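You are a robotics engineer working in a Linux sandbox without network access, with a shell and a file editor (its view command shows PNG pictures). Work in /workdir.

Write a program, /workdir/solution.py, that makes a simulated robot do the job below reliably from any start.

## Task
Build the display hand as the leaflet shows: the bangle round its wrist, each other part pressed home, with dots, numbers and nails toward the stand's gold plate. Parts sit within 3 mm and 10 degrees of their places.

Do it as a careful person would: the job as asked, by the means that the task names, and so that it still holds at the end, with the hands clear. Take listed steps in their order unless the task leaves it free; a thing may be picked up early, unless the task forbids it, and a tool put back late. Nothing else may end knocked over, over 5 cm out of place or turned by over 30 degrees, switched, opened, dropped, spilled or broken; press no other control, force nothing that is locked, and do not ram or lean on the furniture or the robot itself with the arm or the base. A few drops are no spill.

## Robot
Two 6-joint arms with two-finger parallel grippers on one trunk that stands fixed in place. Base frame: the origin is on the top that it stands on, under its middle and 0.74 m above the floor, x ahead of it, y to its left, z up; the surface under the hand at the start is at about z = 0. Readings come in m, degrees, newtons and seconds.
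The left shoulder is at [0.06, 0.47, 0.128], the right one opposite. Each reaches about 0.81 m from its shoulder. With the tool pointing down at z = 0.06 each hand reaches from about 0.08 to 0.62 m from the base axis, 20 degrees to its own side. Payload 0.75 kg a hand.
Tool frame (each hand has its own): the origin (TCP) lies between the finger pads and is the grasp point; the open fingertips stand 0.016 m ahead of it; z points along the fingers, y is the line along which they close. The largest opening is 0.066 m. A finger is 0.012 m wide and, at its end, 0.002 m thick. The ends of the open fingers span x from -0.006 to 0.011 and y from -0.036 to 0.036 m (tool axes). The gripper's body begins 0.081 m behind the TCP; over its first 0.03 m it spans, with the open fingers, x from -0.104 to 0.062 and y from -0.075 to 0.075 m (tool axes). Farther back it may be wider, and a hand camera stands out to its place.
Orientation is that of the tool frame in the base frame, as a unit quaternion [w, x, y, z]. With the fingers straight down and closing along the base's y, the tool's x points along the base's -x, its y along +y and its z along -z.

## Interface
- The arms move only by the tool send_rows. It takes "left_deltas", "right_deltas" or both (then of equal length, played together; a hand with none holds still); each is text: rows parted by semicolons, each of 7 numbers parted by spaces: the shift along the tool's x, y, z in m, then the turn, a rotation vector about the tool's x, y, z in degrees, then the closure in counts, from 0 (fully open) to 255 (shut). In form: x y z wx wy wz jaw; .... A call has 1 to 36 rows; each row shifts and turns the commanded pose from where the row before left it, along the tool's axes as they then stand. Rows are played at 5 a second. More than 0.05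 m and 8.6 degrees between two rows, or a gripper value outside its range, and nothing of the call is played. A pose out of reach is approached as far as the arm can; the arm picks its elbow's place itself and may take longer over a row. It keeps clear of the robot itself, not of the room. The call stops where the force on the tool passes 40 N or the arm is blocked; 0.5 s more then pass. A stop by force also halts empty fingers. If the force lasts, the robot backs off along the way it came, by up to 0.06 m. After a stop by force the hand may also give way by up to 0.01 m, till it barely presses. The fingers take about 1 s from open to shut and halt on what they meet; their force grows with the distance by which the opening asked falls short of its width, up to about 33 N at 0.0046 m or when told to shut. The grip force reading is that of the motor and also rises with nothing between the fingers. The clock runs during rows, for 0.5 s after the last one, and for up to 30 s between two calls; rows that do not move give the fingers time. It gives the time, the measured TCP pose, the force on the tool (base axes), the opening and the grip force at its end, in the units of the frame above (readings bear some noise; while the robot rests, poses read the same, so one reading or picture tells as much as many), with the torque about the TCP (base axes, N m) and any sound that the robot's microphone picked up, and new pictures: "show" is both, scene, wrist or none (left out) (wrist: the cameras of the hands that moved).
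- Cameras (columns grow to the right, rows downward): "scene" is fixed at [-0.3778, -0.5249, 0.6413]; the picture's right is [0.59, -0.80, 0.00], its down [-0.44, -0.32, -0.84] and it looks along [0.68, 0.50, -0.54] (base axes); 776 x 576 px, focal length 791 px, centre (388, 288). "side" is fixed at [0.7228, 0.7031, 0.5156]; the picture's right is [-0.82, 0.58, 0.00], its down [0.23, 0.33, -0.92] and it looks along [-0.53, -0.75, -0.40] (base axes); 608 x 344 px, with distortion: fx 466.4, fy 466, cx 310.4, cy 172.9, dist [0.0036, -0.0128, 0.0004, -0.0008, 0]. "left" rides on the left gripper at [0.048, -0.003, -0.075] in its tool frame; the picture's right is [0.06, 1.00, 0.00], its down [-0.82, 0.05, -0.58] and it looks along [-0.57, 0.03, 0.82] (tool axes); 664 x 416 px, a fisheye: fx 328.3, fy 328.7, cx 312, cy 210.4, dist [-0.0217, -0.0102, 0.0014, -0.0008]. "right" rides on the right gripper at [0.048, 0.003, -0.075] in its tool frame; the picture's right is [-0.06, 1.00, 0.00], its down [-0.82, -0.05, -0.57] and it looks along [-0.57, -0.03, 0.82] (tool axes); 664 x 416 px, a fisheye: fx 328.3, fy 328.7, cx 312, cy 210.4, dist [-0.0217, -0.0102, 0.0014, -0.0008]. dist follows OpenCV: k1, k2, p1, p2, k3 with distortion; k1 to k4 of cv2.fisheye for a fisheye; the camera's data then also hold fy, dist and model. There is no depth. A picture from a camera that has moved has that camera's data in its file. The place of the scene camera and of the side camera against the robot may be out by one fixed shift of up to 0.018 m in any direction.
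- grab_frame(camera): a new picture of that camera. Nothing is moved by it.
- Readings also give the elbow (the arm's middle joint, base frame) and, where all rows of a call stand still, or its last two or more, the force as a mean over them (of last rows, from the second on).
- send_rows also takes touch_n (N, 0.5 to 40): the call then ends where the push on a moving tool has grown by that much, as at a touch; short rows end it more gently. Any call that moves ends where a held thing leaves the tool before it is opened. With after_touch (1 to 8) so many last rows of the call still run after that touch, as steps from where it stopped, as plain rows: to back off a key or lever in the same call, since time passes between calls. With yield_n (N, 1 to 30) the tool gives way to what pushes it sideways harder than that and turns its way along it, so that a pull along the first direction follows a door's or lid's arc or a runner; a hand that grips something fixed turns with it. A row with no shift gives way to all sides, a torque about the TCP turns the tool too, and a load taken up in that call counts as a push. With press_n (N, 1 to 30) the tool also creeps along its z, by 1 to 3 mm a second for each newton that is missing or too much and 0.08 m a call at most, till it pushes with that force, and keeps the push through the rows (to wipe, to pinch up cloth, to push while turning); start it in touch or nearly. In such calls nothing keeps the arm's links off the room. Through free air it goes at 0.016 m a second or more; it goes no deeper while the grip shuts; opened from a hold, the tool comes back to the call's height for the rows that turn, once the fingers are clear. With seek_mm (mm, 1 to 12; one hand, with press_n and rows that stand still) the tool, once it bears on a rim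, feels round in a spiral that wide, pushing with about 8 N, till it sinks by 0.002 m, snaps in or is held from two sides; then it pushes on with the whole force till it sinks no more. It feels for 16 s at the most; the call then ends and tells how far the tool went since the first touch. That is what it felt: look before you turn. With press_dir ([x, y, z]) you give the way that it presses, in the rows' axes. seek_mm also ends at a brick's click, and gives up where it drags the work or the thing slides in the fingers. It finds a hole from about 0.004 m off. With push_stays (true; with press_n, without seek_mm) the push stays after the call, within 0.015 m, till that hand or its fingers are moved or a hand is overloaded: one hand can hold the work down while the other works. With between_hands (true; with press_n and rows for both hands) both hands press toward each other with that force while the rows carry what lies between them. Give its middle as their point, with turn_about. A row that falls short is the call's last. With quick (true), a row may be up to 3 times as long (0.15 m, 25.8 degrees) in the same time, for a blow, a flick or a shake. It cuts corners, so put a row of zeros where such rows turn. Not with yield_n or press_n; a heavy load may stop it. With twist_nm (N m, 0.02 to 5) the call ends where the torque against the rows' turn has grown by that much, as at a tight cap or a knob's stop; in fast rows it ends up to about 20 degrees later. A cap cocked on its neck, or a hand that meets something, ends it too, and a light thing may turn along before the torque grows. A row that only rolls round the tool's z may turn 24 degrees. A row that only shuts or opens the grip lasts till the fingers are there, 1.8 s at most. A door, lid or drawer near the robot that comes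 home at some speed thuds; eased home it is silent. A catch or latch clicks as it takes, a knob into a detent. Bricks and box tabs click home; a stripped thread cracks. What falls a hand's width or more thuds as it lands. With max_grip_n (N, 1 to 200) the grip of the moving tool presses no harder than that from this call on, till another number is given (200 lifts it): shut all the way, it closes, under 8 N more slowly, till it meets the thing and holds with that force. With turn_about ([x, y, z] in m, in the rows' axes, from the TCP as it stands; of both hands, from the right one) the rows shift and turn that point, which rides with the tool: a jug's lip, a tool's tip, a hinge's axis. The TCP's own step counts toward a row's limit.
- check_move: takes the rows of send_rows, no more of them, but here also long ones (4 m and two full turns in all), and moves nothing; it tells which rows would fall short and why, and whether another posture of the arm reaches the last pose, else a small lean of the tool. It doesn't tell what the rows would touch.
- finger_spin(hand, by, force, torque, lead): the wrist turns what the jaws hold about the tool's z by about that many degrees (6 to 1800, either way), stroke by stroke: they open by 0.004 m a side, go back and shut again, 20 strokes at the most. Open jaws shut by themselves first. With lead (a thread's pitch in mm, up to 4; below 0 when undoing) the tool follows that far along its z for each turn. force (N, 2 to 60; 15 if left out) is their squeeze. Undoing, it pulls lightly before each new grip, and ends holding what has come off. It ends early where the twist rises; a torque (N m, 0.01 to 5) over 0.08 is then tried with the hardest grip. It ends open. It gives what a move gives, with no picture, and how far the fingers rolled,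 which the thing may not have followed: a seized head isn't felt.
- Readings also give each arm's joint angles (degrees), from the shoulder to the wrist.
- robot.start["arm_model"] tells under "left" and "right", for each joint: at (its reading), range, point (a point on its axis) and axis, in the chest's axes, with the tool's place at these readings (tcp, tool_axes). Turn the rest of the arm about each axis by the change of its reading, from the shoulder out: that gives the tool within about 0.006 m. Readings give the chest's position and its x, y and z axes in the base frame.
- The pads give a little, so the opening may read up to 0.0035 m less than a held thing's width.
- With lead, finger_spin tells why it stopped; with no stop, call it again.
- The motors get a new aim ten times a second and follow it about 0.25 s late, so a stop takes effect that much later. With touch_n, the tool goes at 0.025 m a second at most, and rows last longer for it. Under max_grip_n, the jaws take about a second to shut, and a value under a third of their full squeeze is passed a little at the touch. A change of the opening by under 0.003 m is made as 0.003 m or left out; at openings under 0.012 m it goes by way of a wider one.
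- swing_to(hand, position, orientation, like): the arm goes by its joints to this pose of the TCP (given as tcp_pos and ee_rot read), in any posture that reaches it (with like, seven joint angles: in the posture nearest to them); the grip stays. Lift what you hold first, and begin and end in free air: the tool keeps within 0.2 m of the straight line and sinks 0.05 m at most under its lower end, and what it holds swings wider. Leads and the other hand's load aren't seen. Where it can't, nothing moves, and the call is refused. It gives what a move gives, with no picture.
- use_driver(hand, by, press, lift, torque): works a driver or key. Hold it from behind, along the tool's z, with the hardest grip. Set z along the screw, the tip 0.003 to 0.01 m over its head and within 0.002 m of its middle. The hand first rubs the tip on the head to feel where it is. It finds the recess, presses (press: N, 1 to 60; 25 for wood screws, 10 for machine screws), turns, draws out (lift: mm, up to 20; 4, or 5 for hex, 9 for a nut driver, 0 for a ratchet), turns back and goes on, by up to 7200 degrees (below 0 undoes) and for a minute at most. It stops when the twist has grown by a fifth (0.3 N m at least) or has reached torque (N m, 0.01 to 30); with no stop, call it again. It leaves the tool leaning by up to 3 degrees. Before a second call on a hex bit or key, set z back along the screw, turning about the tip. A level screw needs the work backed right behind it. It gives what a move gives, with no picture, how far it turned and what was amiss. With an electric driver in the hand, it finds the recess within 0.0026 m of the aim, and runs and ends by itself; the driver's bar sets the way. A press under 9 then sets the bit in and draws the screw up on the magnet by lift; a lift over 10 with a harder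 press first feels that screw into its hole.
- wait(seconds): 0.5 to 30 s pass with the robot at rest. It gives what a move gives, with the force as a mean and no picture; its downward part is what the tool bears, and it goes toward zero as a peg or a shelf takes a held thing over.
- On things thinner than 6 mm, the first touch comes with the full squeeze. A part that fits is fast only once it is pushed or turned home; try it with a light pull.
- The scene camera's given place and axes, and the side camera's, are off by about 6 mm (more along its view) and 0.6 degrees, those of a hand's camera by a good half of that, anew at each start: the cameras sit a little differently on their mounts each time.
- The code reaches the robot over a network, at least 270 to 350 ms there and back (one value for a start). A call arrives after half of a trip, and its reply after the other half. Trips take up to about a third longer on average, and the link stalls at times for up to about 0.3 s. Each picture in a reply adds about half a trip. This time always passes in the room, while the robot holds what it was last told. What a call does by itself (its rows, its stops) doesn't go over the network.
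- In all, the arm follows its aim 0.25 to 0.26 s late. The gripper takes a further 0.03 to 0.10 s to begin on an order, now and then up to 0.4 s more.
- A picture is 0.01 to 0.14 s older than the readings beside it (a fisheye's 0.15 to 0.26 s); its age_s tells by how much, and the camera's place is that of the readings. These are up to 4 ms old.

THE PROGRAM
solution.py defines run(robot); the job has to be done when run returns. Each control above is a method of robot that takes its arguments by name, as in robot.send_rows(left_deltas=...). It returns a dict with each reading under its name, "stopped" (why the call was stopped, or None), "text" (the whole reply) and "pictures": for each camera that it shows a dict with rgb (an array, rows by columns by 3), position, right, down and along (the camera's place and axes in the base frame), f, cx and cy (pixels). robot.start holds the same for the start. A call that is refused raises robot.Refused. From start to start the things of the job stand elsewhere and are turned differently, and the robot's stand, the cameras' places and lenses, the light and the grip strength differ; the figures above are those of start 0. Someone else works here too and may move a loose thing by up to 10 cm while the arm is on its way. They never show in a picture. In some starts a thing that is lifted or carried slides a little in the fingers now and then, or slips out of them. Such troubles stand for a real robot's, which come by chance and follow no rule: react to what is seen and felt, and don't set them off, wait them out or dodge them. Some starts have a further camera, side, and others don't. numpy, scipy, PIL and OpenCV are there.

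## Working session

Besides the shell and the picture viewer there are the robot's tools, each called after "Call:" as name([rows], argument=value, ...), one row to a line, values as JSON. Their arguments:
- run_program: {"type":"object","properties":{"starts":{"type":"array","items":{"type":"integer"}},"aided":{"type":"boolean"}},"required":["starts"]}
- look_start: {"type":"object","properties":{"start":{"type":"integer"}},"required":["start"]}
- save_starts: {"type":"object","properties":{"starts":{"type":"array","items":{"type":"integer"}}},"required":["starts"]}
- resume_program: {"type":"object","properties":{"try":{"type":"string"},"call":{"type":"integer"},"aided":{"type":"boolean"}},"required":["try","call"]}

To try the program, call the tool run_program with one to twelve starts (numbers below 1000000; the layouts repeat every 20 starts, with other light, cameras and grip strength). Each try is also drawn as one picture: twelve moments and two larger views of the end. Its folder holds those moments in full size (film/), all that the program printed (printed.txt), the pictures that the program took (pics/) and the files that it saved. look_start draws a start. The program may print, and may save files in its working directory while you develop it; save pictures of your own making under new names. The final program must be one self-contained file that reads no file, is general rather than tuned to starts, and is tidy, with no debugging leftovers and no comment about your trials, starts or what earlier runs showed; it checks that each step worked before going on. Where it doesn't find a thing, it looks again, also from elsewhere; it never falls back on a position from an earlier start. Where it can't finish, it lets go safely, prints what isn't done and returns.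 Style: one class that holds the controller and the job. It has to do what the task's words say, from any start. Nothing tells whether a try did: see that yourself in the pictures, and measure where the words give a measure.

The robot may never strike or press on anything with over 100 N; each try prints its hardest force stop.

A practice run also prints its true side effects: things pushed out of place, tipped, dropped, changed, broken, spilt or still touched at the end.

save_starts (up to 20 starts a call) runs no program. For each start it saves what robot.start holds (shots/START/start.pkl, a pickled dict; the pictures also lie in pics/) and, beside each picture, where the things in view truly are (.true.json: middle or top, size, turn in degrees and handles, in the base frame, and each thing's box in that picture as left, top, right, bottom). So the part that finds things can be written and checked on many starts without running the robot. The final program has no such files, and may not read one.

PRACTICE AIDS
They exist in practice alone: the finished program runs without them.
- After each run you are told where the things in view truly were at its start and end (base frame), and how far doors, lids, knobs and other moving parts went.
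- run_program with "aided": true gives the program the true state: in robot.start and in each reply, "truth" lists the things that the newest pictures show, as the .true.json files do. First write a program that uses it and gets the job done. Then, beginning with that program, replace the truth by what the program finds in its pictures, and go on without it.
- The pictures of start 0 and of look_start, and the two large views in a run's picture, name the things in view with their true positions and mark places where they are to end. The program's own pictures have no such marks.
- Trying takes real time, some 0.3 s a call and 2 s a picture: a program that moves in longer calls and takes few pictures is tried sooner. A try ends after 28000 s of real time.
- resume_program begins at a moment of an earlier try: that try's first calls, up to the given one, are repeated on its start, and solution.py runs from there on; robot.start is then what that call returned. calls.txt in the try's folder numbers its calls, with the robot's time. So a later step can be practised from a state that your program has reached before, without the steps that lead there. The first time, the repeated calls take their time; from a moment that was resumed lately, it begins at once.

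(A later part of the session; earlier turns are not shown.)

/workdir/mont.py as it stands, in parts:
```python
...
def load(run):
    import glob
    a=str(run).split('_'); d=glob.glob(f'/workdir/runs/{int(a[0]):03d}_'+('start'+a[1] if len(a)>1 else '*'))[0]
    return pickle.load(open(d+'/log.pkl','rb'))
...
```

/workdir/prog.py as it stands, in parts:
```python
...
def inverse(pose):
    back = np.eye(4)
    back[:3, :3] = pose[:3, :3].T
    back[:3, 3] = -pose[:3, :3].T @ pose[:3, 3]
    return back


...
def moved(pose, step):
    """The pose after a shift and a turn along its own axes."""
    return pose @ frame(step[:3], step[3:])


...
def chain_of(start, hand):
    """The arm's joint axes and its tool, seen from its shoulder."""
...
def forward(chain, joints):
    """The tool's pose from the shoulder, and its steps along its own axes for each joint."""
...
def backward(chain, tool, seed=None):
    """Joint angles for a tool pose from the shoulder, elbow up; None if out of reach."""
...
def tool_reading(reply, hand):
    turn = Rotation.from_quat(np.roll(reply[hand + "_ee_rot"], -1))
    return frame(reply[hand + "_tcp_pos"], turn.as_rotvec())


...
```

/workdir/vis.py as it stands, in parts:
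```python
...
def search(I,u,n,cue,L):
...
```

Call:
run_program(starts=[200,205,209,219])

```text
start 200: the program ran to its end; ended at 230 s after 122 calls; force stops 0; side effects: none; picture: runs/009_start200/film.png
truly, at the start (base frame, m): hand stand middle [0.167, -0.047, 0.017], turned -178.0 degrees; jade bangle middle [0.18, 0.288, 0.01], turned -90.0 degrees; wrist piece middle [0.18, 0.188, 0.032], turned -90.0 degrees; palm piece middle [0.285, 0.24, 0.046], turned -90.0 degrees; thumb piece middle [0.27, -0.28, 0.031], turned -84.0 degrees; index finger piece middle [0.259, -0.169, 0.038], turned -84.0 degrees; middle finger piece middle [0.273, -0.316, 0.044], turned -84.0 degrees; ring finger piece middle [0.262, -0.206, 0.041], turned -84.0 degrees; little finger piece middle [0.266, -0.243, 0.033], turned -84.0 degrees; red nail tip middle [0.172, -0.215, 0.021], turned -84.0 degrees; pink nail tip middle [0.183, -0.325, 0.021], turned -84.0 degrees; gold nail tip middle [0.169, -0.178, 0.021], turned -84.0 degrees; purple nail tip middle [0.176, -0.252, 0.021], turned -84.0 degrees; teal nail tip middle [0.179, -0.288, 0.021], turned -84.0 degrees; display hand leaflet middle [0.508, -0.194, 0.133], turned -90.0 degrees; grey hand part tray middle [0.225, 0.24, 0.006], turned -90.0 degrees
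truly, at the end (base frame, m): hand stand middle [0.167, -0.048, 0.017], turned -178.0 degrees; jade bangle middle [0.18, 0.288, 0.01], turned -90.0 degrees; wrist piece middle [0.167, -0.049, 0.046], turned -178.0 degrees; palm piece middle [0.285, 0.24, 0.046], turned -90.0 degrees; thumb piece middle [0.27, -0.28, 0.031], turned -84.0 degrees; index finger piece middle [0.259, -0.169, 0.038], turned -84.0 degrees; middle finger piece middle [0.273, -0.316, 0.044], turned -84.0 degrees; ring finger piece middle [0.262, -0.206, 0.041], turned -84.0 degrees; little finger piece middle [0.266, -0.243, 0.033], turned -84.0 degrees; red nail tip middle [0.172, -0.215, 0.021], turned -84.0 degrees; pink nail tip middle [0.183, -0.325, 0.021], turned -84.0 degrees; gold nail tip middle [0.169, -0.178, 0.021], turned -84.0 degrees; purple nail tip middle [0.176, -0.252, 0.021], turned -84.0 degrees; teal nail tip middle [0.179, -0.288, 0.021], turned -84.0 degrees; white finger tray middle [0.216, -0.248, 0.009], turned -84.0 degrees; pink staff t-shirt middle [0.384, 0.496, 0.049], its own corners (two of the hem, then the upper outer ends) [[0.508, 0.501, 0.013], [0.372, 0.499, 0.005], [0.485, 0.571, 0.005], [0.458, 0.434, 0.005]], the middle of its top edge [0.247, 0.526, 0.006], 12% lying open
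bangle: the jaws missed it
bangle: the jaws missed it
bangle: the jaws missed it
bangle: the jaws missed it
bangle: the jaws missed it
Not fitted: bangle, palm, thumb, little, index, ring, middle, thumb nail, little nail, index nail, ring nail, middle nail

start 205: the program ran to its end; ended at 805 s after 405 calls; force stops 0; side effects: none; picture: runs/009_start205/film.png
truly, at the start (base frame, m): hand stand middle [0.255, -0.001, 0.017], turned 79.0 degrees; jade bangle middle [0.265, 0.304, 0.01], turned -86.0 degrees; wrist piece middle [0.272, 0.205, 0.032], turned -86.0 degrees; palm piece middle [0.373, 0.264, 0.046], turned -86.0 degrees; thumb piece middle [0.356, -0.291, 0.031], turned -95.0 degrees; index finger piece middle [0.366, -0.181, 0.038], turned -95.0 degrees; middle finger piece middle [0.353, -0.328, 0.044], turned -95.0 degrees; ring finger piece middle [0.363, -0.217, 0.041], turned -95.0 degrees; little finger piece middle [0.36, -0.254, 0.033], turned -95.0 degrees; red nail tip middle [0.272, -0.21, 0.021], turned -95.0 degrees; pink nail tip middle [0.263, -0.321, 0.021], turned -95.0 degrees; gold nail tip middle [0.275, -0.173, 0.021], turned -95.0 degrees; purple nail tip middle [0.269, -0.247, 0.021], turned -95.0 degrees; teal nail tip middle [0.266, -0.284, 0.021], turned -95.0 degrees; white finger tray middle [0.31, -0.25, 0.009], turned -95.0 degrees; grey hand part tray middle [0.313, 0.26, 0.006], turned -86.0 degrees
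truly, at the end (base frame, m): hand stand middle [0.258, -0.002, 0.017], turned 78.0 degrees; jade bangle middle [0.252, -0.001, 0.024], turned -100.0 degrees; wrist piece middle [0.257, -0.001, 0.046], turned 78.0 degrees; palm piece middle [0.255, -0.013, 0.1], turned 78.0 degrees; thumb piece middle [0.246, -0.056, 0.118], turned 78.0 degrees; index finger piece middle [0.251, -0.032, 0.163], turned 78.0 degrees; middle finger piece middle [0.255, -0.012, 0.17], turned 78.0 degrees; ring finger piece middle [0.259, 0.009, 0.166], turned 78.0 degrees; little finger piece middle [0.264, 0.029, 0.158], turned 77.0 degrees; red nail tip middle [0.246, -0.056, 0.152], turned 79.0 degrees; pink nail tip middle [0.25, -0.036, 0.208], turned 80.0 degrees; gold nail tip middle [0.256, -0.012, 0.217], turned 78.0 degrees; purple nail tip middle [0.261, 0.009, 0.217], turned 86.0 degrees; teal nail tip middle [0.264, 0.029, 0.194], turned 78.0 degrees; grey hand part tray middle [0.313, 0.26, 0.006], turned -86.0 degrees; white finger tray middle [0.31, -0.248, 0.009], turned -95.0 degrees

start 209: the program ran to its end; ended at 369 s after 200 calls; force stops 0; side effects: hand little is still touched; picture: runs/009_start209/film.png
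truly, at the start (base frame, m): hand stand middle [0.288, 0.046, 0.017], turned 130.0 degrees; jade bangle middle [0.278, 0.365, 0.01], turned -100.0 degrees; wrist piece middle [0.261, 0.266, 0.032], turned -100.0 degrees; palm piece middle [0.373, 0.299, 0.046], turned -100.0 degrees; thumb piece middle [0.368, -0.229, 0.031], turned -85.0 degrees; index finger piece middle [0.359, -0.119, 0.038], turned -85.0 degrees; middle finger piece middle [0.372, -0.266, 0.044], turned -85.0 degrees; ring finger piece middle [0.362, -0.155, 0.041], turned -85.0 degrees; little finger piece middle [0.365, -0.192, 0.033], turned -85.0 degrees; red nail tip middle [0.272, -0.163, 0.021], turned -85.0 degrees; pink nail tip middle [0.281, -0.274, 0.021], turned -85.0 degrees; gold nail tip middle [0.268, -0.126, 0.021], turned -85.0 degrees; purple nail tip middle [0.275, -0.2, 0.021], turned -85.0 degrees; teal nail tip middle [0.278, -0.237, 0.021], turned -85.0 degrees; white finger tray middle [0.315, -0.197, 0.009], turned -85.0 degrees; display hand leaflet middle [0.587, -0.081, 0.133], turned -102.0 degrees
truly, at the end (base frame, m): hand stand middle [0.291, 0.049, 0.017], turned 129.0 degrees; jade bangle middle [0.287, 0.046, 0.024], turned -65.0 degrees; wrist piece middle [0.291, 0.049, 0.046], turned 130.0 degrees; palm piece middle [0.298, 0.04, 0.1], turned 129.0 degrees; thumb piece middle [0.326, 0.006, 0.118], turned 129.0 degrees; index finger piece middle [0.359, -0.119, 0.038], turned -85.0 degrees; middle finger piece middle [0.372, -0.266, 0.044], turned -85.0 degrees; ring finger piece middle [0.362, -0.155, 0.041], turned -85.0 degrees; little finger piece middle [0.245, -0.307, 0.202], turned 106.0 degrees; red nail tip middle [0.272, -0.163,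 0.021], turned -85.0 degrees; pink nail tip middle [0.281, -0.274, 0.021], turned -85.0 degrees; gold nail tip middle [0.268, -0.127, 0.021], turned -85.0 degrees; purple nail tip middle [0.275, -0.2, 0.021], turned -85.0 degrees; teal nail tip middle [0.278, -0.237, 0.021], turned -85.0 degrees; grey hand part tray middle [0.313, 0.31, 0.006], turned -100.0 degrees; white finger tray middle [0.315, -0.197, 0.009], turned -85.0 degrees
bangle: the bangle is not where it was
little: a move leads out of reach
little: a place is out of reach
little: a place is out of reach
little: a place is out of reach
little: a place is out of reach
Not fitted: little, index, ring, middle, thumb nail, little nail, index nail, ring nail, middle nail

start 219: the program ran to its end; ended at 892 s after 530 calls; force stops 1, the hardest at 47 N; side effects: none; picture: runs/009_start219/film.png
truly, at the start (base frame, m): hand stand middle [0.238, 0.014, 0.017], turned -145.0 degrees; jade bangle middle [0.229, 0.317, 0.01], turned -98.0 degrees; wrist piece middle [0.215, 0.218, 0.032], turned -98.0 degrees; palm piece middle [0.326, 0.255, 0.046], turned -98.0 degrees; thumb piece middle [0.312, -0.288, 0.031], turned -89.0 degrees; index finger piece middle [0.31, -0.177, 0.038], turned -89.0 degrees; middle finger piece middle [0.313, -0.325, 0.044], turned -89.0 degrees; ring finger piece middle [0.311, -0.214, 0.041], turned -89.0 degrees; little finger piece middle [0.312, -0.251, 0.033], turned -89.0 degrees; red nail tip middle [0.221, -0.216, 0.021], turned -89.0 degrees; pink nail tip middle [0.223, -0.327, 0.021], turned -89.0 degrees; gold nail tip middle [0.22, -0.179, 0.021], turned -89.0 degrees; purple nail tip middle [0.221, -0.253, 0.021], turned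 -89.0 degrees; teal nail tip middle [0.222, -0.29, 0.021], turned -89.0 degrees; display hand leaflet middle [0.49, -0.225, 0.133], turned -92.0 degrees; white finger tray middle [0.262, -0.252, 0.009], turned -89.0 degrees
truly, at the end (base frame, m): hand stand middle [0.243, 0.011, 0.017], turned -143.0 degrees; jade bangle middle [0.24, 0.014, 0.024], turned -155.0 degrees; wrist piece middle [0.243, 0.01, 0.046], turned -143.0 degrees; palm piece middle [0.252, 0.018, 0.1], turned -143.0 degrees; thumb piece middle [0.288, 0.045, 0.118], turned -143.0 degrees; index finger piece middle [0.268, 0.03, 0.163], turned -143.0 degrees; middle finger piece middle [0.252, 0.017, 0.17], turned -142.0 degrees; ring finger piece middle [0.235, 0.004, 0.166], turned -143.0 degrees; little finger piece middle [0.218, -0.009, 0.158], turned -142.0 degrees; red nail tip middle [0.287, 0.045, 0.153], turned -144.0 degrees; pink nail tip middle [0.268, 0.031, 0.204], turned -142.0 degrees; gold nail tip middle [0.26, 0.025, 0.217], turned -147.0 degrees; purple nail tip middle [0.234, 0.004, 0.214], turned -142.0 degrees; teal nail tip middle [0.218, -0.008, 0.194], turned -144.0 degrees; white finger tray middle [0.261, -0.255, 0.009], turned -89.0 degrees; grey hand part tray middle [0.266, 0.264, 0.006], turned -98.0 degrees
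wrist: it slipped out of the jaws
middle nail: it does not go onto its seat
middle nail: it slipped out of the jaws
middle nail: the middle nail is nowhere to be seen
middle nail: no grasp reaches both the part and its seat
middle nail: no grasp reaches both the part and its seat
Not fitted: middle nail
```

```bash
cd /workdir; cut -c1-170 runs/009_start200/notes.txt | sed -n 1,62p
```

```text
[2 3] ===== wrist 0
[4 8] vantage left [230.   0.   0.] 0.34 22 -60 0
[5 8]   scores ['sta'] [[64]]
[5] look sta 0.87/173/0.5
[6 13] vantage left [168.2 -60.6  20. ] 0.22 42 -78 0
[7 13]   scores ['sta'] [[71]]
[7] look sta 0.88/286/0.0
[7 13]   marks stand 5.8 0.0
[8 18] vantage left [270. 250.   0.] 0.34 22 -35 0
[9] look sta 0.88/58/16.7
[9 18]   scores ['wri', 'ban', 'pal'] [[92, 0, 0], [0, 76, 0], [0, 0, 83]]
[9] look wri 0.93/102/0.0 ban 0.95/97/0.1 pal 0.84/212/0.1
[10 27] vantage left [169.7 178.5  24. ] 0.22 42 15 0
[11] look sta 0.84/100/4.2
[11 27]   scores ['wri'] [[94]]
[11] look wri 0.94/132/0.0
[11 27]   marks wrist 0.5 2.9
[12 30] vantage left [170.6 278.8  24.5] 0.22 42 20 0
[13] look wri 0.92/134/0.3
[13 30]   scores ['ban'] [[93]]
[13] look ban 0.94/188/0.0
[14 33] vantage left [274.8 218.5  23.8] 0.22 42 13 0
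[15] look ban 0.97/108/0.4
[15 33]   scores ['pal'] [[78]]
[15] look pal 0.83/311/0.0
[15 33] plan wrist cost 1.00 spin 0.0 at [-2.   0.  58.5] z [-0.  0. -1.] y [-0. -1.  0.] q [79.6 38.9 56.  -2.3 81.9 82.4]
[17] look wri 0.77/238/0.6 ban 0.97/190/0.4 pal 0.83/120/0.1
[19 44]   miss left jaws [-0.5 -0.3  0.1 -0.1 -0.   0.3] F [ 0.4 -0.9  2.9]
[20 45]   miss left jaws [-0.3 -0.5 -0.2  0.  -0.1 -0.1] F [ 0.5 -2.1  2.1]
[21 46]   miss left jaws [ 1.4  0.8 -1.1 -0.2  0.5  0.3] F [-0.3  1.4  0.3]
[22 48]   miss left jaws [ 0.9  0.6 -0.9 -0.1  0.2 -0.1] F [-0.1 -0.6  2. ]
[24 50] gripped 11.0 want 12.3 F [ 0.7 -0.9  1.6] [ 0.2 -0.9  1.  -0.1  0.2  0.4]
[26] look wri 0.70/195/0.3 ban 0.99/61/0.8 pal 0.90/94/0.3
[28] look sta 0.96/195/0.8 wri 0.63/196/0.5 ban 0.82/18/0.2 pal 0.93/23/0.2
[31] look sta 0.96/205/0.3 wri 0.67/199/0.3 ban 0.76/28/0.3
[33 65]   miss wrist [ 0.  -0.2  1.2 -0.  -0.   0. ] F [  2.  -12.8  -0.7]
[34 67]   press to 11.3 with 0 [ 0.6  0.2  9.4 -0.1 -0.2  0. ] F [-0.3  4.   0.4] w 11.0
[35 68]   press to 3.4 with 0 [ 0.6  0.4  1.9 -0.4 -0.2  0.1] F [-0.1 -5.7  8.8] w 11.0
[36 70]   press to -0.5 with 0 [ 0.5  0.5  1.9  0.1  0.1 -0.4] F [ 0.3 -6.   0.2] w 11.0
[37 71]   press to -0.5 with 8 [ 0.7  0.5  1.2  0.1 -0.2 -0.1] F [-0.5  1.3 17. ] w 11.0
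[38 72]   ! None snap F [-1.3 -0.1 22.3] w 11.0
[38 72]   press to -0.5 with 14 [ 0.6  0.2  0.3 -0.1 -0.1 -0.3] F [-1.3 -0.1 22.3] w 11.0
[39 73]   press to 0.3 with 0 [-0.2 -0.2  0.4 -0.1 -0.1  0.1] F [ 0.8 -4.5 -5.7] w 11.0
[42] look sta 0.97/200/0.7 wri 0.75/230/0.9 ban 0.85/42/0.2
[42 77] seated wrist [ 0.4 -0.   0.5  0.1 -0.6  0.4] True
[42 77] ===== bangle 0
[42 77] plan bangle cost 4.69 spin 1.5707963267948966 at [ -0.6 -38.3  20.1] z [-0.1  0.3 -0.9] y [-0.  -0.9 -0.3] q [80.6 17.4 93.8 -6.7 45.  86.7]
[44] look sta 0.91/37/4.6 ban 0.91/289/1.9
[48 90]   miss left jaws [-5.4  1.9 19.   0.6 -1.4  0.6] F [-0.8  0.1  3.7]
[49 91]   miss left jaws [-12.8 -11.   18.1   4.2  -3.1   1. ] F [ 4.2 -5.1 -1.9]
[50 92]   miss left jaws [-13.7  -6.6  18.    2.9  -3.4   0.5] F [ 0.9 -0.3  1.5]
[51 93]   miss left jaws [-10.7  -8.8  17.9   3.4  -2.6   0.3] F [ 2.2 -2.2  1.6]
[53 96] gripped 0.0 want 8.7 F [ 2.6 -2.1  1.6] [  9.7   7.2 -17.9  -3.7   1.9  -0.2]
[53 96] TROUBLE bangle the jaws missed it
[53 96] ===== bangle 1
[56 102] vantage left [168.1 281.2   0. ] 0.34 22 -42 0
[57] look sta 0.96/22/1.7 pal 0.80/65/0.6
[57 102]   scores ['ban'] [[94]]
[57] look ban 0.95/134/0.0
[58 107] vantage left [167.4 281.8  25. ] 0.22 42 20 0
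[59] look pal 0.97/44/0.4
[59 107]   scores ['ban'] [[94]]
```

```bash
cd /workdir && cat > tl.py <<'EOF'
import sys,pickle,numpy as np
np.set_printoptions(precision=1,suppress=True,linewidth=200)
a=sys.argv[1].split('_'); L=pickle.load(open(f'runs/{int(a[0]):03d}_start{a[1]}/log.pkl','rb'))
for i in range(int(sys.argv[2]),int(sys.argv[3])+1):
    k,a,r=L[i]
    if k=='grab_frame': continue
    h=a.get('hand') or ('left' if 'left_deltas' in a else 'right')
    if 'refused' in r: print(i,k,r); continue
    print(i,k[:4],len(a.get(h+'_deltas','').split(';')),'t%.0f'%r['time'],np.array(r[h+'_tcp_pos'])*1000,np.delete(r[h+'_joint angles'],2),'F',np.array(r[h+'_wrist_force']),'w%.1f'%(r[h+'_width']*1000),[l[:150] for l in r['text'].split('\n') if not l.startswith(('time','left','right','chest','stops so far'))] or '')
EOF
python tl.py 9_200 43 54; python -c "
import pickle
L=pickle.load(open('/workdir/runs/009_start200/log.pkl','rb')); print(L[47][2]['text'][:600])"
```

```text
43 send 24 t83 [182.  314.5  58.1] [ 44.6 -37.2 160.1  12.9  34.6  37. ] F [ 3.4 -3.1  1.5] w15.9 
45 send 6 t85 [181.8 319.4  46. ] [ 43.7 -34.5 160.9  13.   33.2  35.6] F [ 0.5 -0.1  4. ] w15.9 
46 send 4 t87 [179.7 321.4  45.2] [ 43.5 -34.8 161.2  13.2  33.7  35.2] F [-0.5 -0.7  3.5] w15.9 
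47 send 4 t88 [177.8 323.   44.6] [ 43.6 -35.3 161.4  13.   34.2  35.8] F [ 1.5 -0.3  3.6] w15.9 
48 send 4 t90 [174.1 324.3  44.1] [ 43.7 -35.6 161.6  13.4  35.2  35.7] F [-0.8  0.1  3.7] w15.9 
49 send 2 t91 [167.1 334.5  39.6] [ 44.3 -35.6 161.6  10.3  38.5  39.2] F [ 4.2 -5.1 -1.9] w15.7 
50 send 2 t92 [166.5 330.9  40.3] [ 44.  -35.6 161.6  12.2  38.   36.9] F [ 0.9 -0.3  1.5] w15.9 
51 send 2 t93 [169.2 332.8  39.9] [ 44.  -35.6 161.7  10.8  37.6  37.7] F [ 2.2 -2.2  1.6] w15.9 
52 send 2 t95 [169.5 331.2  39.7] [ 45.2 -35.5 161.8   9.7  36.7  39.6] F [ 2.4 -1.6  0.9] w15.9 
53 send 1 t96 [169.3 331.4  39.5] [ 45.2 -35.5 161.8   9.7  36.7  39.6] F [ 2.6 -2.1  1.6] w0.0 
54 send 1 t97 [169.1 331.5  39.3] [ 45.2 -35.5 161.9   9.7  36.7  39.6] F [ 2.5 -2.2  1. ] w8.1 
time: 88.2
left_tcp_pos: [0.1778, 0.323, 0.0446]
left_ee_rot: [0.08, -0.015, 0.982, -0.168]
left_wrist_force: [1.5, -0.3, 3.6]
left_torque: [0.12, 0.08, -0.08]
left_width: 0.0159
left_finger_force: 0.0
left_joint angles: [43.6, -35.3, 0.0, 161.4, 13.0, 34.2, 35.8]
left_elbow: [-0.0302, 0.556, 0.4071]
right_tcp_pos: [0.2496, -0.3095, 0.2202]
right_ee_rot: [0.003, -0.26, 0.966, 0.003]
right_wrist_force: [3.4, 3.1, 2.4]
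right_torque: [-0.11, 0.13, 0.0]
right_width: 0.0661
right_finger_force: 0.1
right_joint angles: [40.1, -21.2, 0.0, 112.9, 0.1, 87.9, 9.9]
right_elbow: [0.0198, -0.504, 0.4289]
le
```

View /workdir/runs/009_start200/film.png

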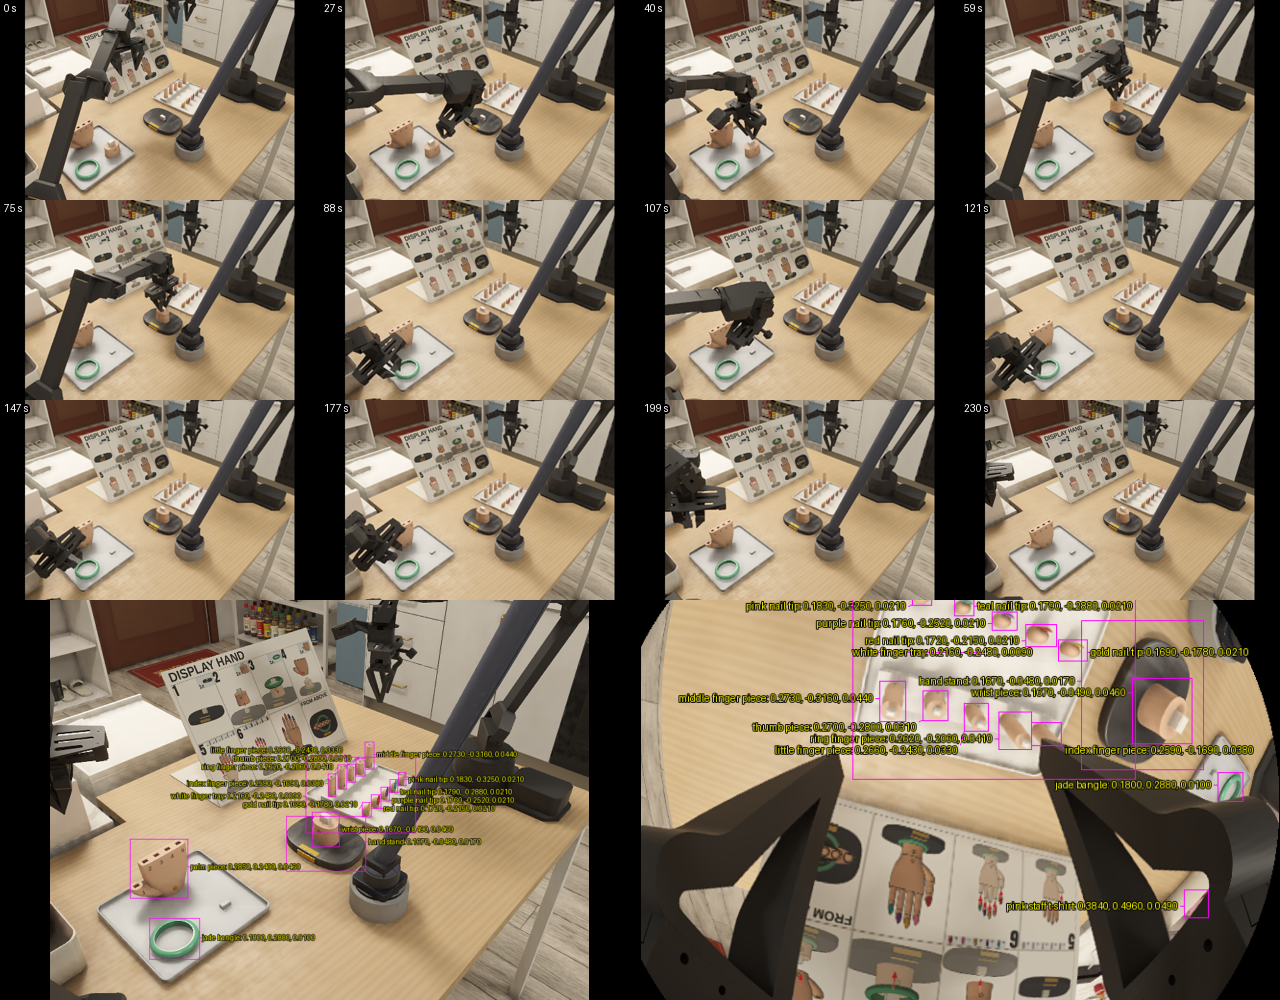

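```bash
cd /workdir && sed -n '/===== bangle 0/,$p' runs/009_start209/notes.txt | grep -v -E "vantage|scores|marks|row " | cut -c1-150 | sed -n '1,42p;/===== little 0/,$p' | head -90
```

```text
[40 73] ===== bangle 0
[40 73] plan bangle cost 11.73 spin 0.0 at [ 0.6 38.3 20.1] z [ 0.1 -0.3 -0.9] y [ 0.   0.9 -0.3] q [  72.6   39.4   57.4  -18.    98.2 -152.8]
[42] look ban 0.01/272/0.4
[42 82] TROUBLE bangle the bangle is not where it was
[42 82] ===== bangle 1
[45] look sta 0.95/66/0.2 wri 0.91/38/0.3
[45] look ban 0.97/104/0.0
[47] look sta 0.83/36/0.8
[47] look ban 0.91/192/0.0
[47 96] plan bangle cost 12.32 spin 0.0 at [-2.  38.3 20. ] z [-0.  -0.3 -0.9] y [-0.  -0.9  0.3] q [ 73.4  36.4  62.9 -20.5  91.2  28.6]
[49] look sta 0.93/53/0.3 ban 0.90/277/0.6
[51 106]   miss left jaws [ 0.5 -0.2  0.6  0.2  0.1 -0.4] F [ 0.5 -1.8  2.3]
[52 107]   miss left jaws [-1.1 -0.4 -0.4  0.  -0.   0.1] F [ 0.2 -0.6  2.4]
[53 108]   miss left jaws [-1.  -0.3 -0.3  0.1  0.1  0.1] F [-0.2  1.   0.9]
[54 110]   miss left jaws [-0.3 -0.1 -0.7  0.1  0.1  0.4] F [0.4 0.7 2.9]
[55 111] gripped 6.9 want 8.7 F [ 1.3 -1.9 -0.1] [ 0.1 -0.5  0.6 -0.  -0.2 -0.1]
[57] look sta 0.94/39/0.1 ban 0.82/259/13.5
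[59] look sta 0.76/148/0.5 wri 0.91/109/0.4 ban 0.79/271/0.9
[62] look sta 0.75/148/0.4 wri 0.88/109/0.4 ban 0.79/270/0.5
[64 124]   miss bangle [-0.1  0.3  0.2 -0.1 -0.  -0.2] F [ 3.4 -6.6 -2.1]
[65 126]   miss bangle [-0.1 -0.9  1.6  0.1 -0.1  0.2] F [ 1.6 -1.1  2.5]
[66 127]   miss bangle [-0.2 -0.   2.5  0.3 -0.1 -0.3] F [-0.8  0.3  1.8]
[67 129]   press to 25.0 with 0 [ 1.3 -0.5 23.7 -0.3 -0.3  0.3] F [-1.3  1.6  1.5] w 6.9
[68 131]   press to 10.0 with 0 [ 0.2  1.2 11.5 -0.  -0.   0. ] F [-0.3 -2.   4.3] w 6.9
[69] look sta 0.96/142/0.6 wri 0.80/97/0.2 ban 0.77/229/0.6
[72 136]   miss bangle [-0.2 -4.7  0.3 -0.2 -0.2  0.5] F [-2.4 -3.   4.9]
[73 137]   miss bangle [-0.2 -4.7  0.3 -0.2 -0.2  0.5] F [-3.2 -1.8  4.2]
[74 138]   miss bangle [-0.2 -4.8  0.3 -0.2 -0.2  0.3] F [-2.4 -4.4  3.9]
[75 139]   miss bangle [-1.5 -4.  -0.1 -0.   0.2  0.5] F [-6.  -1.   1.1]
[77 142]   press to 0.5 with 0 [0.7 4.6 3.1 0.3 0.3 0.2] F [-8.9 -2.2 10.1] w 6.9
[80] look sta 0.75/206/4.4 wri 0.78/187/0.2 ban 0.86/215/5.2
[80 146] seated bangle [ 0.7  4.9  1.   2.6 -1.8  0.1] True
[80 146] ===== palm 0
[82] look sta 0.98/45/0.3 ban 0.58/31/0.9
[84] look sta 0.86/142/0.3 wri 0.80/58/0.2 ban 0.79/80/0.2
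[84] look pal 0.85/225/0.0
[86] look pal 0.86/192/0.0
[86 162] plan palm cost 0.66 spin 0.0 at [-0.6  0.  85.1] z [-0.1  0.  -1. ] y [-0. -1.  0.] q [61.5 22.9 70.6 -2.7 83.6 14.3]
[88] look pal 0.71/312/0.9
[89 172]   miss left jaws [ 0.8  0.6  1.4 -0.1  0.2 -0.2] F [1.  0.2 2.1]
[90 173]   miss left jaws [ 0.1 -0.3  1.   0.1  0.1 -0. ] F [ 1.6 -1.   1.6]
[91 174] gripped 23.0 want 24.0 F [0.8 0.4 0.8] [ 0.7  0.6 -1.  -0.3  0.1  0.2]
[163 304] ===== little 0
[163 304] plan little cost 2.97 spin 0.0 at [-0.6  2.3 41.9] z [ 0.1 -0.3 -0.9] y [1.  0.3 0. ] q [68.6 34.2 45.9  0.7 81.4 17.9]
[165] look sta 0.90/51/0.7 ban 0.62/16/0.6 lit 0.72/86/0.3 ind 0.79/100/0.7 rin 0.76/109/0.4 mid 0.68/98/0.2 litN 0.94/46/0.5 rinN 0.87/40/0.3 midN 0.
[167 315]   miss right jaws [-0.1  0.3  0.1 -0.1  0.1  0.3] F [1.5 0.8 1.9]
[168 316] gripped 12.5 want 13.1 F [-3.5 -2.4  2. ] [-0.  -0.   1.9 -0.1 -0.3 -0.2]
[170] look sta 0.89/44/0.3 lit 0.66/85/0.5 ind 0.76/114/0.1 rin 0.75/128/0.2 mid 0.69/79/0.1 litN 0.96/25/0.1 midN 0.99/24/0.0
[173] look sta 0.99/14/0.1 pal 0.81/256/0.4 thu 0.49/60/0.3 lit 0.69/86/0.3
[176] look sta 0.99/23/0.3 pal 0.75/261/0.4 thu 0.56/58/0.3 lit 0.62/66/0.1
[176 332]   miss little [ 1.  -1.2 -0.4 -0.5 -0.1  0.2] F [ 7.2 15.4  4.4]
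[177 334]   miss little [ 1.5 -0.9 -0.5 -0.2 -0.4  0.3] F [3.3 8.7 1.8]
[178 335]   miss little [ 0.6 -0.9 -0.5 -0.2 -0.2  0.2] F [2.7 6.1 0.5]
[179 337]   miss little [ 0.1  0.3 -0.8  0.  -0.   0.1] F [ 6.2 15.8  4. ]
[180 338]   press to 8.3 with 0 [ 0.6 -1.3 11.9 -0.6 -0.2  0.1] F [ 6.  14.   5.6] w 12.5
[181 340]   press to 5.9 with 0 [ 1.2 -2.4 11.6 -0.9 -0.5 -0.1] F [ 2.5  6.1 13.6] w 12.5
[182 342]   press to 5.6 with 0 [ 1.2 -2.2 11.5 -1.  -0.4  0.3] F [-2.1 -1.7  7.1] w 12.5
[183 343]   press to 5.5 with 8 [ 0.5  0.3 11.6 -0.2 -0.8 -0.2] F [ 3.1  7.2 19.6] w 12.6
[184 345]   press to 5.6 with 14 [ 0.7  2.4 10.8  0.3 -0.7  0.1] F [-3.2 -7.  21.1] w 12.6
[185 346]   press to 10.8 with 0 [ 1.3  0.9 11.2  0.3 -0.2  0.1] F [ -5.  -13.2  -3.8] w 12.6
[187] look sta 0.99/22/0.2 pal 0.69/263/0.2 thu 0.54/56/0.1 lit 0.64/68/0.8
[187 347]   miss little [-0.3 -0.2 -1.4  0.2 -0.6 -0.7] F [ -4.4 -10.9  -4.6]
[188 350]   press to 8.9 with 0 [ 1.5 -0.7 10.8 -0.4 -0.1  0.2] F [ 5.4 13.8  5.6] w 12.6
[189 352]   press to 4.8 with 0 [ 1.6 -0.6 10.7 -0.6 -0.5  0.1] F [-1.1 -1.1 -0.2] w 12.6
[190 353]   press to 4.7 with 0 [ 1.3  0.1 10.7 -0.5 -0.4 -0.2] F [-3.8 -7.6  1.6] w 12.6
[191 355]   press to 4.7 with 8 [ 1.2  0.9 10.4 -0.3 -0.5 -0.1] F [-2.8 -7.9 12.3] w 12.6
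[192 356]   press to 4.4 with 14 [ 0.8  2.7  9.9  0.3 -0.6  0.4] F [-1.1 -0.2 26. ] w 12.6
[193 358]   press to 9.9 with 0 [ 1.   1.7 10.3  0.4 -0.1  0. ] F [ -4.7 -10.9  -3.4] w 12.6
[195] look sta 0.99/20/0.1 pal 0.70/252/0.2 thu 0.57/57/0.0
[195 359]   shifted little 0.61 -> 0.75 [  0.8  -4.    3.  -10.9  -2.1   1.1]
[195] look lit 0.75/77/5.0
[195 359] TROUBLE little a move leads out of reach
[195 359] ===== little 1
[196 361] TROUBLE little a place is out of reach
[196 361] ===== little 2
[197 362] TROUBLE little a place is out of reach
[197 362] ===== little 3
[198 364] TROUBLE little a place is out of reach
[198 364] ===== little 4
[199 365] TROUBLE little a place is out of reach
```

```bash
cd /workdir && cat > nt.py <<'EOF'
# compact view of notes: nt.py RUN_START 'first section regex' [n sections] [keep regex]
import sys,re
a=sys.argv[1].split('_'); t=open(f'runs/{int(a[0]):03d}_start{a[1]}/notes.txt').read().split('\n')
on=0; n=int(sys.argv[3]) if len(sys.argv)>3 else 1; keep=sys.argv[4] if len(sys.argv)>4 else '.'
cur=''
for l in t:
    if '=====' in l:
        cur=l.split('===== ')[1].rsplit(' ',1)[0]
        if on: on+=1
        elif re.search(sys.argv[2],l): on=1
    if on>n: break
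    if on and (re.search(keep,l) or '=====' in l) and not re.search('vantage|scores|marks|row |miss (left|right)',l):
        if '] look ' in l:
            w=l.split(); pairs=list(zip(w[2::2],w[3::2])); me=cur[:3]+'N'*('nail' in cur)
            l=' '.join(w[:2]+[a+' '+b for a,b in pairs if a[:3] in(me[:3],'sta','pal') or float(b[:4])<0.5])
        print(re.sub(r'\s+',' ',re.sub(r'^\[(\d+) \d+\]',r'\1',l)).replace('[ ','[').replace('press to','p').replace(' with ','/')[:130])
EOF
python nt.py 9_205 'index nail' 2; python nt.py 9_205 '= thumb 0' 5 'press|!|TROU|shifted'
```

```text
313 ===== index nail 0
313 plan index nail cost 0.66 spin 0.0 at [1.9 -0.5 21.5] z [0. -0. -1.] y [0.3 1. 0. ] q [67.2 27.2 52.7 -2.9 100.9 2.2]
[316] look indN 0.89/46/0.7
322 gripped 14.8 want 14.8 F [1.1 2.2 3.8] [0.9 0.5 0.1 0.2 -0.3 -0.1]
[324] look indN 0.86/43/0.6
[327] look sta 0.92/146/1.1 pal 0.77/122/0.2 ind 0.64/41/0.2 indN 0.79/44/0.3
[330] look sta 0.93/172/0.4 pal 0.78/101/0.2 ind 0.74/30/0.4 indN 0.76/14/0.2
331 miss index nail [-0.5 -0.3 1.3 0.1 -0.4 -0.3] F [5. 10.8 2.6]
332 miss index nail [1.2 -1.8 0.6 -0.2 -0.6 -0.3] F [4.1 8.9 2.8]
333 miss index nail [-0.6 1.8 1. 0.4 0.1 0.2] F [4.8 9.5 2.6]
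334 miss index nail [-0.6 0.8 1.1 0.2 -0. 0.2] F [2.1 5.6 0.5]
336 p 3.5/0 [-1.7 0.8 6.1 0.2 -0. 0.1] F [3.5 8.9 5.2] w 14.4
337 p 0.1/0 [-1.4 0.8 6.1 0.1 -0.3 0.1] F [0. 0.7 16. ] w 14.4
338 p 0.1/0 [-1.4 0.8 6.1 0.1 -0.3 0.1] F [-0.6 1. 14.6] w 14.4
339 p 0.1/8 [-1.5 0.8 5.9 -0.2 -0.3 0.1] F [0.2 1.5 24.7] w 14.4
340 p -0.1/14 [-3.2 1.2 0.1 0. 0.5 -0.1] F [-1.1 0.1 22.6] w 14.4
341 p -0.5/20 [-3. 1.1 0. 0. 0.5 -0.1] F [-5.4 -9.6 22.5] w 14.4
342 p -0.5/26 [-2.5 0.7 -3.8 0.1 1. -0.1] F [-3.2 -9. 23.6] w 14.0
343 p -0.5/32 [-2.8 0.9 -3.9 0.1 1. -0.1] F [-1. -1.3 18.8] w 13.7
344 p -3.9/0 [-2.1 0.9 -3.9 0.1 0.6 0. ] F [1.8 5.6 1. ] w 13.7
[347] look sta 0.92/159/0.3 pal 0.78/119/0.1 ind 0.56/19/0.2 indN 0.41/18/0.6
347 seated index nail [0. 0. 0. 0. 0. 0.] False
347 ===== ring nail 0
347 plan ring nail cost 1.08 spin 0.0 at [-0.7 0.2 21.6] z [0.2 -0.1 -1. ] y [0.3 1. 0. ] q [68.4 25.9 54.6 -3.5 88.1 4.9]
[350] look rinN 0.88/53/1.0
353 gripped 14.0 want 14.3 F [0.1 -1.8 3.2] [0.3 0.2 0.4 -0.1 -0.2 0.5]
[355] look rinN 0.88/48/0.5
[358] look sta 0.96/29/0.3 pal 0.84/44/0.2 rin 0.53/50/0.1 mid 0.38/39/0.2 rinN 0.90/46/0.1
[361] look sta 0.85/56/0.4 pal 0.78/72/0.1 ind 0.45/26/0.3 rin 0.63/28/0.2 indN 0.19/44/1.8 rinN 0.85/33/0.2
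361 miss ring nail [0.7 -0.7 -1. 0. -0.7 -0.3] F [4.4 11.1 3. ]
362 miss ring nail [-0.7 -0.3 -1.1 -0.1 -0.5 0. ] F [2.6 5.8 1.8]
363 miss ring nail [1.2 -0.7 -0.7 -0.1 -0.9 0. ] F [2. 5.3 -0.8]
364 miss ring nail [-0. -0.2 -3.9 -0.1 -0.5 0. ] F [1.6 3.6 0.8]
365 p 8.4/0 [1.5 0.1 8.8 -0.1 -0. -0.1] F [3.3 11.9 3.4] w 14.0
366 p 2.8/0 [2.7 -0.6 6.3 -0.2 -0.6 -0.1] F [3.1 10.6 5.1] w 14.0
367 p 0.3/0 [2.8 -0.6 6.4 -0.3 -1.3 -0. ] F [4. 9.3 4.4] w 14.0
368 p 0.4/8 [2.3 -0.1 6.2 -0.1 -1.2 -0. ] F [-0.4 0.3 15.5] w 13.7
369 p 0.2/14 [1.9 0.3 3.7 -0.1 -0.4 0.2] F [0.4 1.6 19.5] w 13.7
370 p -0.5/20 [-0.9 0.3 4.4 -0.3 -0.5 0. ] F [5.7 15.9 22.2] w 13.7
371 p -0.5/26 [-3.4 0.7 -7.4 0.3 1.8 0.3] F [-1.2 -2.1 22.6] w 13.3
372 p -0.5/32 [-4. 1. -8.8 0.3 1.7 0.3] F [6.9 15.2 27.1] w 13.7
373 p -8.8/0 [0. -0.2 -8.1 -0.1 -0. -0.2] F [1.2 6. 3.6] w 13.7
[376] look sta 0.84/51/0.1 pal 0.80/54/0.0 rin 0.74/19/0.1 rinN 0.57/24/0.7
376 seated ring nail [0. -0.1 0.6 0.1 0. 0.6] False
111 ===== thumb 0
138 p 7.8/0 [-0.6 -0.6 8. -0.2 0. -0.1] F [0.8 1.6 8.5] w 17.9
139 p 2.0/0 [-0.7 0.1 2.7 0.1 0.2 0.2] F [0. -1.3 3.2] w 17.9
140 p -0.5/0 [-1. -0. 0.5 -0.1 0.1 0.2] F [0.3 0.9 12. ] w 17.9
141 p -0.5/8 [-0.9 -0. 0.4 -0.1 0.1 0.2] F [-0.4 -0.4 15.5] w 17.9
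142 ! None snap F [0.3 0.2 17.5] w 17.9
142 p -0.5/14 [-0.9 0. -0.6 0. -0. 0. ] F [0.3 0.2 17.5] w 17.9
143 p -0.6/0 [-0.8 0. -0.7 0. -0. 0. ] F [0.1 0.9 2. ] w 17.9
146 ===== little 0
160 shifted bangle 0.69 -> 0.87 [1.3 -0.8 1.6 1. -0.4 0. ]
160 shifted little 0.48 -> 0.62 [0.1 0.3 -3.4 0.6 -0.3 0.4]
166 p 6.9/0 [0.5 0. 8.8 -0.1 -0.4 -0.2] F [4.2 10.5 3.8] w 12.5
167 p 2.8/0 [0.2 0.2 0.8 -0.1 -0.2 -0.2] F [-0.7 -0.3 1.7] w 12.5
168 p -0.5/0 [0.1 0.2 0.8 -0.2 -0.1 -0.1] F [-3.3 -7.9 -0.2] w 12.5
169 ! None snap F [1.6 3.6 16.9] w 12.5
169 p -0.5/8 [0. 0.3 -0.5 0.4 -0.1 -0.3] F [1.6 3.6 16.9] w 12.5
170 p -0.5/0 [-0.1 0.3 -0.5 0.2 0.2 -0.5] F [-2.9 -7.9 -2.1] w 12.5
173 ===== index 0
193 p 6.3/0 [-0.4 0.2 9.3 0.1 -0.2 0. ] F [2.7 6.1 3.1] w 14.4
194 p 3.3/0 [1.1 0.1 9.5 0. -0.7 0. ] F [1.2 1.6 14.3] w 14.4
195 p 3.5/0 [1.5 -0. 9.5 0. -0.7 0. ] F [-2.1 -3.5 8.4] w 14.4
196 ! None snap F [-0.6 -1.3 12.9] w 14.4
196 p 3.5/8 [0.2 0. -0.8 0.2 0.6 0.1] F [-0.6 -1.3 12.9] w 14.4
197 p -0.8/0 [-0.1 0.1 -1. 0. -0.1 0.1] F [2.9 7.1 -0.7] w 14.4
200 ===== ring 0
217 p 6.2/0 [-1.9 0.3 5.8 0. 0.3 0.1] F [5.1 13.1 3.6] w 13.7
218 p -0.2/0 [-1.8 0.2 0.8 0. 0.1 0.1] F [4.1 12.6 4.2] w 13.7
219 p -0.5/0 [-0.6 -0. 1.1 0. -0.2 0.2] F [-1.7 -5.1 1.2] w 13.7
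220 p -0.5/8 [-0.2 -0.3 0.8 0. 0.1 0.1] F [-0.1 0.2 12.4] w 13.7
221 p -0.5/14 [-2.1 0.5 0.8 0.4 0.3 -0.1] F [3.6 10.3 15.1] w 13.7
222 ! None snap F [2.8 5.5 28.9] w 13.7
222 p -0.5/20 [-2.2 0.7 -0.3 0.3 0. 0.1] F [2.8 5.5 28.9] w 13.7
223 p -0.3/0 [-1.4 0.5 -0.2 0.2 0.3 0.2] F [-4.4 -11.2 -4.2] w 13.7
226 ===== middle 0
249 p 7.6/0 [-1.4 -0.2 8.5 0.3 0.2 -0. ] F [4.8 10.9 3.3] w 14.8
250 p 2.5/0 [-1.4 0.5 4.3 0.3 0.2 -0.1] F [4.4 10. 2.9] w 14.8
251 p -0.5/0 [-0.9 0.3 2.4 0.3 0.1 -0.1] F [3.5 8.8 3.1] w 14.8
252 p -0.5/8 [-1.4 0.7 0. 0.3 0.3 0. ] F [3.1 8.5 8.6] w 14.8
253 p -0.5/14 [-1.5 0.7 -0.1 0.3 0.3 0. ] F [3.3 6.2 17.1] w 14.8
254 ! None snap F [-2.2 -5. 21. ] w 14.4
254 p -0.5/20 [-1.4 0.7 -1. 0.4 0.3 -0.1] F [-2.2 -5. 21. ] w 14.4
255 p -1.0/0 [-1.1 0.7 -1. 0.1 0.3 -0.1] F [-2.4 -7.1 3.2] w 14.8
```

```bash
cd /workdir && cat > jl.py <<'EOF'
import pickle,glob,sys; from dbg import *
def joint_log(d):
    L=pickle.load(open(d+'/log.pkl','rb')); st=L[0][2]; ch={h:chain_of(st,h) for h in('left','right')}
    q={h:ch[h].rest.copy() for h in ch}; c={h:None for h in ch}; out=[]
    for i,(k,a,r) in enumerate(L[1:],1):
        if k=='grab_frame' or 'refused' in r: continue
        h=a.get('hand') or ('left' if 'left_deltas' in a else 'right'); C=ch[h]
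        q1=backward(C,inverse(C.shoulder)@tool_reading(r,h),np.array(r[h+'_joint angles'])[JOINTS]*DEG)
        if k=='swing_to': c[h]=np.array(a['like'])[JOINTS]*DEG
        elif c[h] is not None:
            c0=c[h]; path=[c0]
            for row in a[h+'_deltas'].split(';'):
                v=np.array(row.split(),float); path.append(backward(C,moved(forward(C,path[-1])[0],v[:6]*[1,1,1,DEG,DEG,DEG]),path[-1]))
            c[h]=path[-1]
            out.append(Record(i=i,h=h,q0=q[h]/DEG,q1=q1/DEG,c=np.array(path)/DEG,F=np.array(r[h+'_wrist_force']),stop=r['stopped'],t=r['time']))
            if r['stopped']: c[h]=None
        q[h]=q1
    return out
if __name__=='__main__':
    import matplotlib; matplotlib.use('Agg'); import matplotlib.pyplot as plt
EOF
python -c "import matplotlib" 2>&1 | tail -1
cat > t15.py <<'EOF'
from jl import *
np.set_printoptions(precision=2,suppress=True,linewidth=200,sign=' ',floatmode='fixed')
o=joint_log('runs/009_start205')
for e in o:
    if int(sys.argv[1])<=e.i<=int(sys.argv[2]): print(e.i,'%2d'%(len(e.c)-1),'dc',e.c[-1]-e.c[0],'dq',e.q1-e.q0,'lag',e.c[-1]-e.q1)
EOF
sed -i '/^if __name__/,$d' jl.py; python t15.py 329 337; python t15.py 360 367;  python t15.py 186 194
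```

```text
ModuleNotFoundError: No module named 'matplotlib'Traceback (most recent call last):
  File "/workdir/t15.py", line 1, in <module>
    from jl import *
  File "/workdir/jl.py", line 1, in <module>
    import pickle,glob,sys; from dbg import *
                            ^^^^^^^^^^^^^^^^^
  File "/workdir/dbg.py", line 1, in <module>
    from prog import *
  File "/workdir/prog.py", line 11, in <module>
    from scipy.ndimage import gaussian_filter1d, uniform_filter1d
    from ._support_alternative_backends import *
    from scipy._lib._array_api import (
        is_cupy, is_jax, scipy_namespace_for, SCIPY_ARRAY_API
    )
    from scipy._lib.array_api_compat import (
    ...<11 lines>...
    )
    from numpy import *  # noqa: F403  # pyright: ignore[reportWildcardImportFromLibrary]
    ^^^^^^^^^^^^^^^^^^^
  File "<frozen importlib._bootstrap>", line 1418, in _handle_fromlist
  File "<frozen importlib._bootstrap>", line 1420, in _handle_fromlist
    import numpy.f2py as f2py
    from . import diagnose, f2py2e
    from . import (
    ...<8 lines>...
    )
    from .crackfortran import markoutercomma
    from pathlib import Path
    from ._local import *
    import ntpath
  File "<frozen importlib._bootstrap>", line 1360, in _find_and_load
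  File "<frozen importlib._bootstrap>", line 1331, in _find_and_load_unlocked
  File "<frozen importlib._bootstrap>", line 935, in _load_unlocked
  File "<frozen importlib._bootstrap>", line 1176, in exec_module
  File "<frozen ntpath>", line 172, in <module>
  File "/workdir/nt.py", line 3, in <module>
    a=sys.argv[1].split('_'); t=open(f'runs/{int(a[0]):03d}_start{a[1]}/notes.txt').read().split('\n')
                                                                  ~^^^
IndexError: list index out of range
Traceback (most recent call last):
  File "/workdir/t15.py", line 1, in <module>
    from jl import *
  File "/workdir/jl.py", line 1, in <module>
    import pickle,glob,sys; from dbg import *
                            ^^^^^^^^^^^^^^^^^
  File "/workdir/dbg.py", line 1, in <module>
    from prog import *
  File "/workdir/prog.py", line 11, in <module>
    from scipy.ndimage import gaussian_filter1d, uniform_filter1d
  File "/workdir/nt.py", line 3, in <module>
    a=sys.argv[1].split('_'); t=open(f'runs/{int(a[0]):03d}_start{a[1]}/notes.txt').read().split('\n')
                                                                  ~^^^
IndexError: list index out of range
Traceback (most recent call last):
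  File "/workdir/t15.py", line 1, in <module>
    from jl import *
  File "/workdir/jl.py", line 1, in <module>
    import pickle,glob,sys; from dbg import *
                            ^^^^^^^^^^^^^^^^^
  File "/workdir/dbg.py", line 1, in <module>
    from prog import *
  File "/workdir/prog.py", line 11, in <module>
    from scipy.ndimage import gaussian_filter1d, uniform_filter1d
  File "/workdir/nt.py", line 3, in <module>
    a=sys.argv[1].split('_'); t=open(f'runs/{int(a[0]):03d}_start{a[1]}/notes.txt').read().split('\n')
                                                                  ~^^^
IndexError: list index out of range
```

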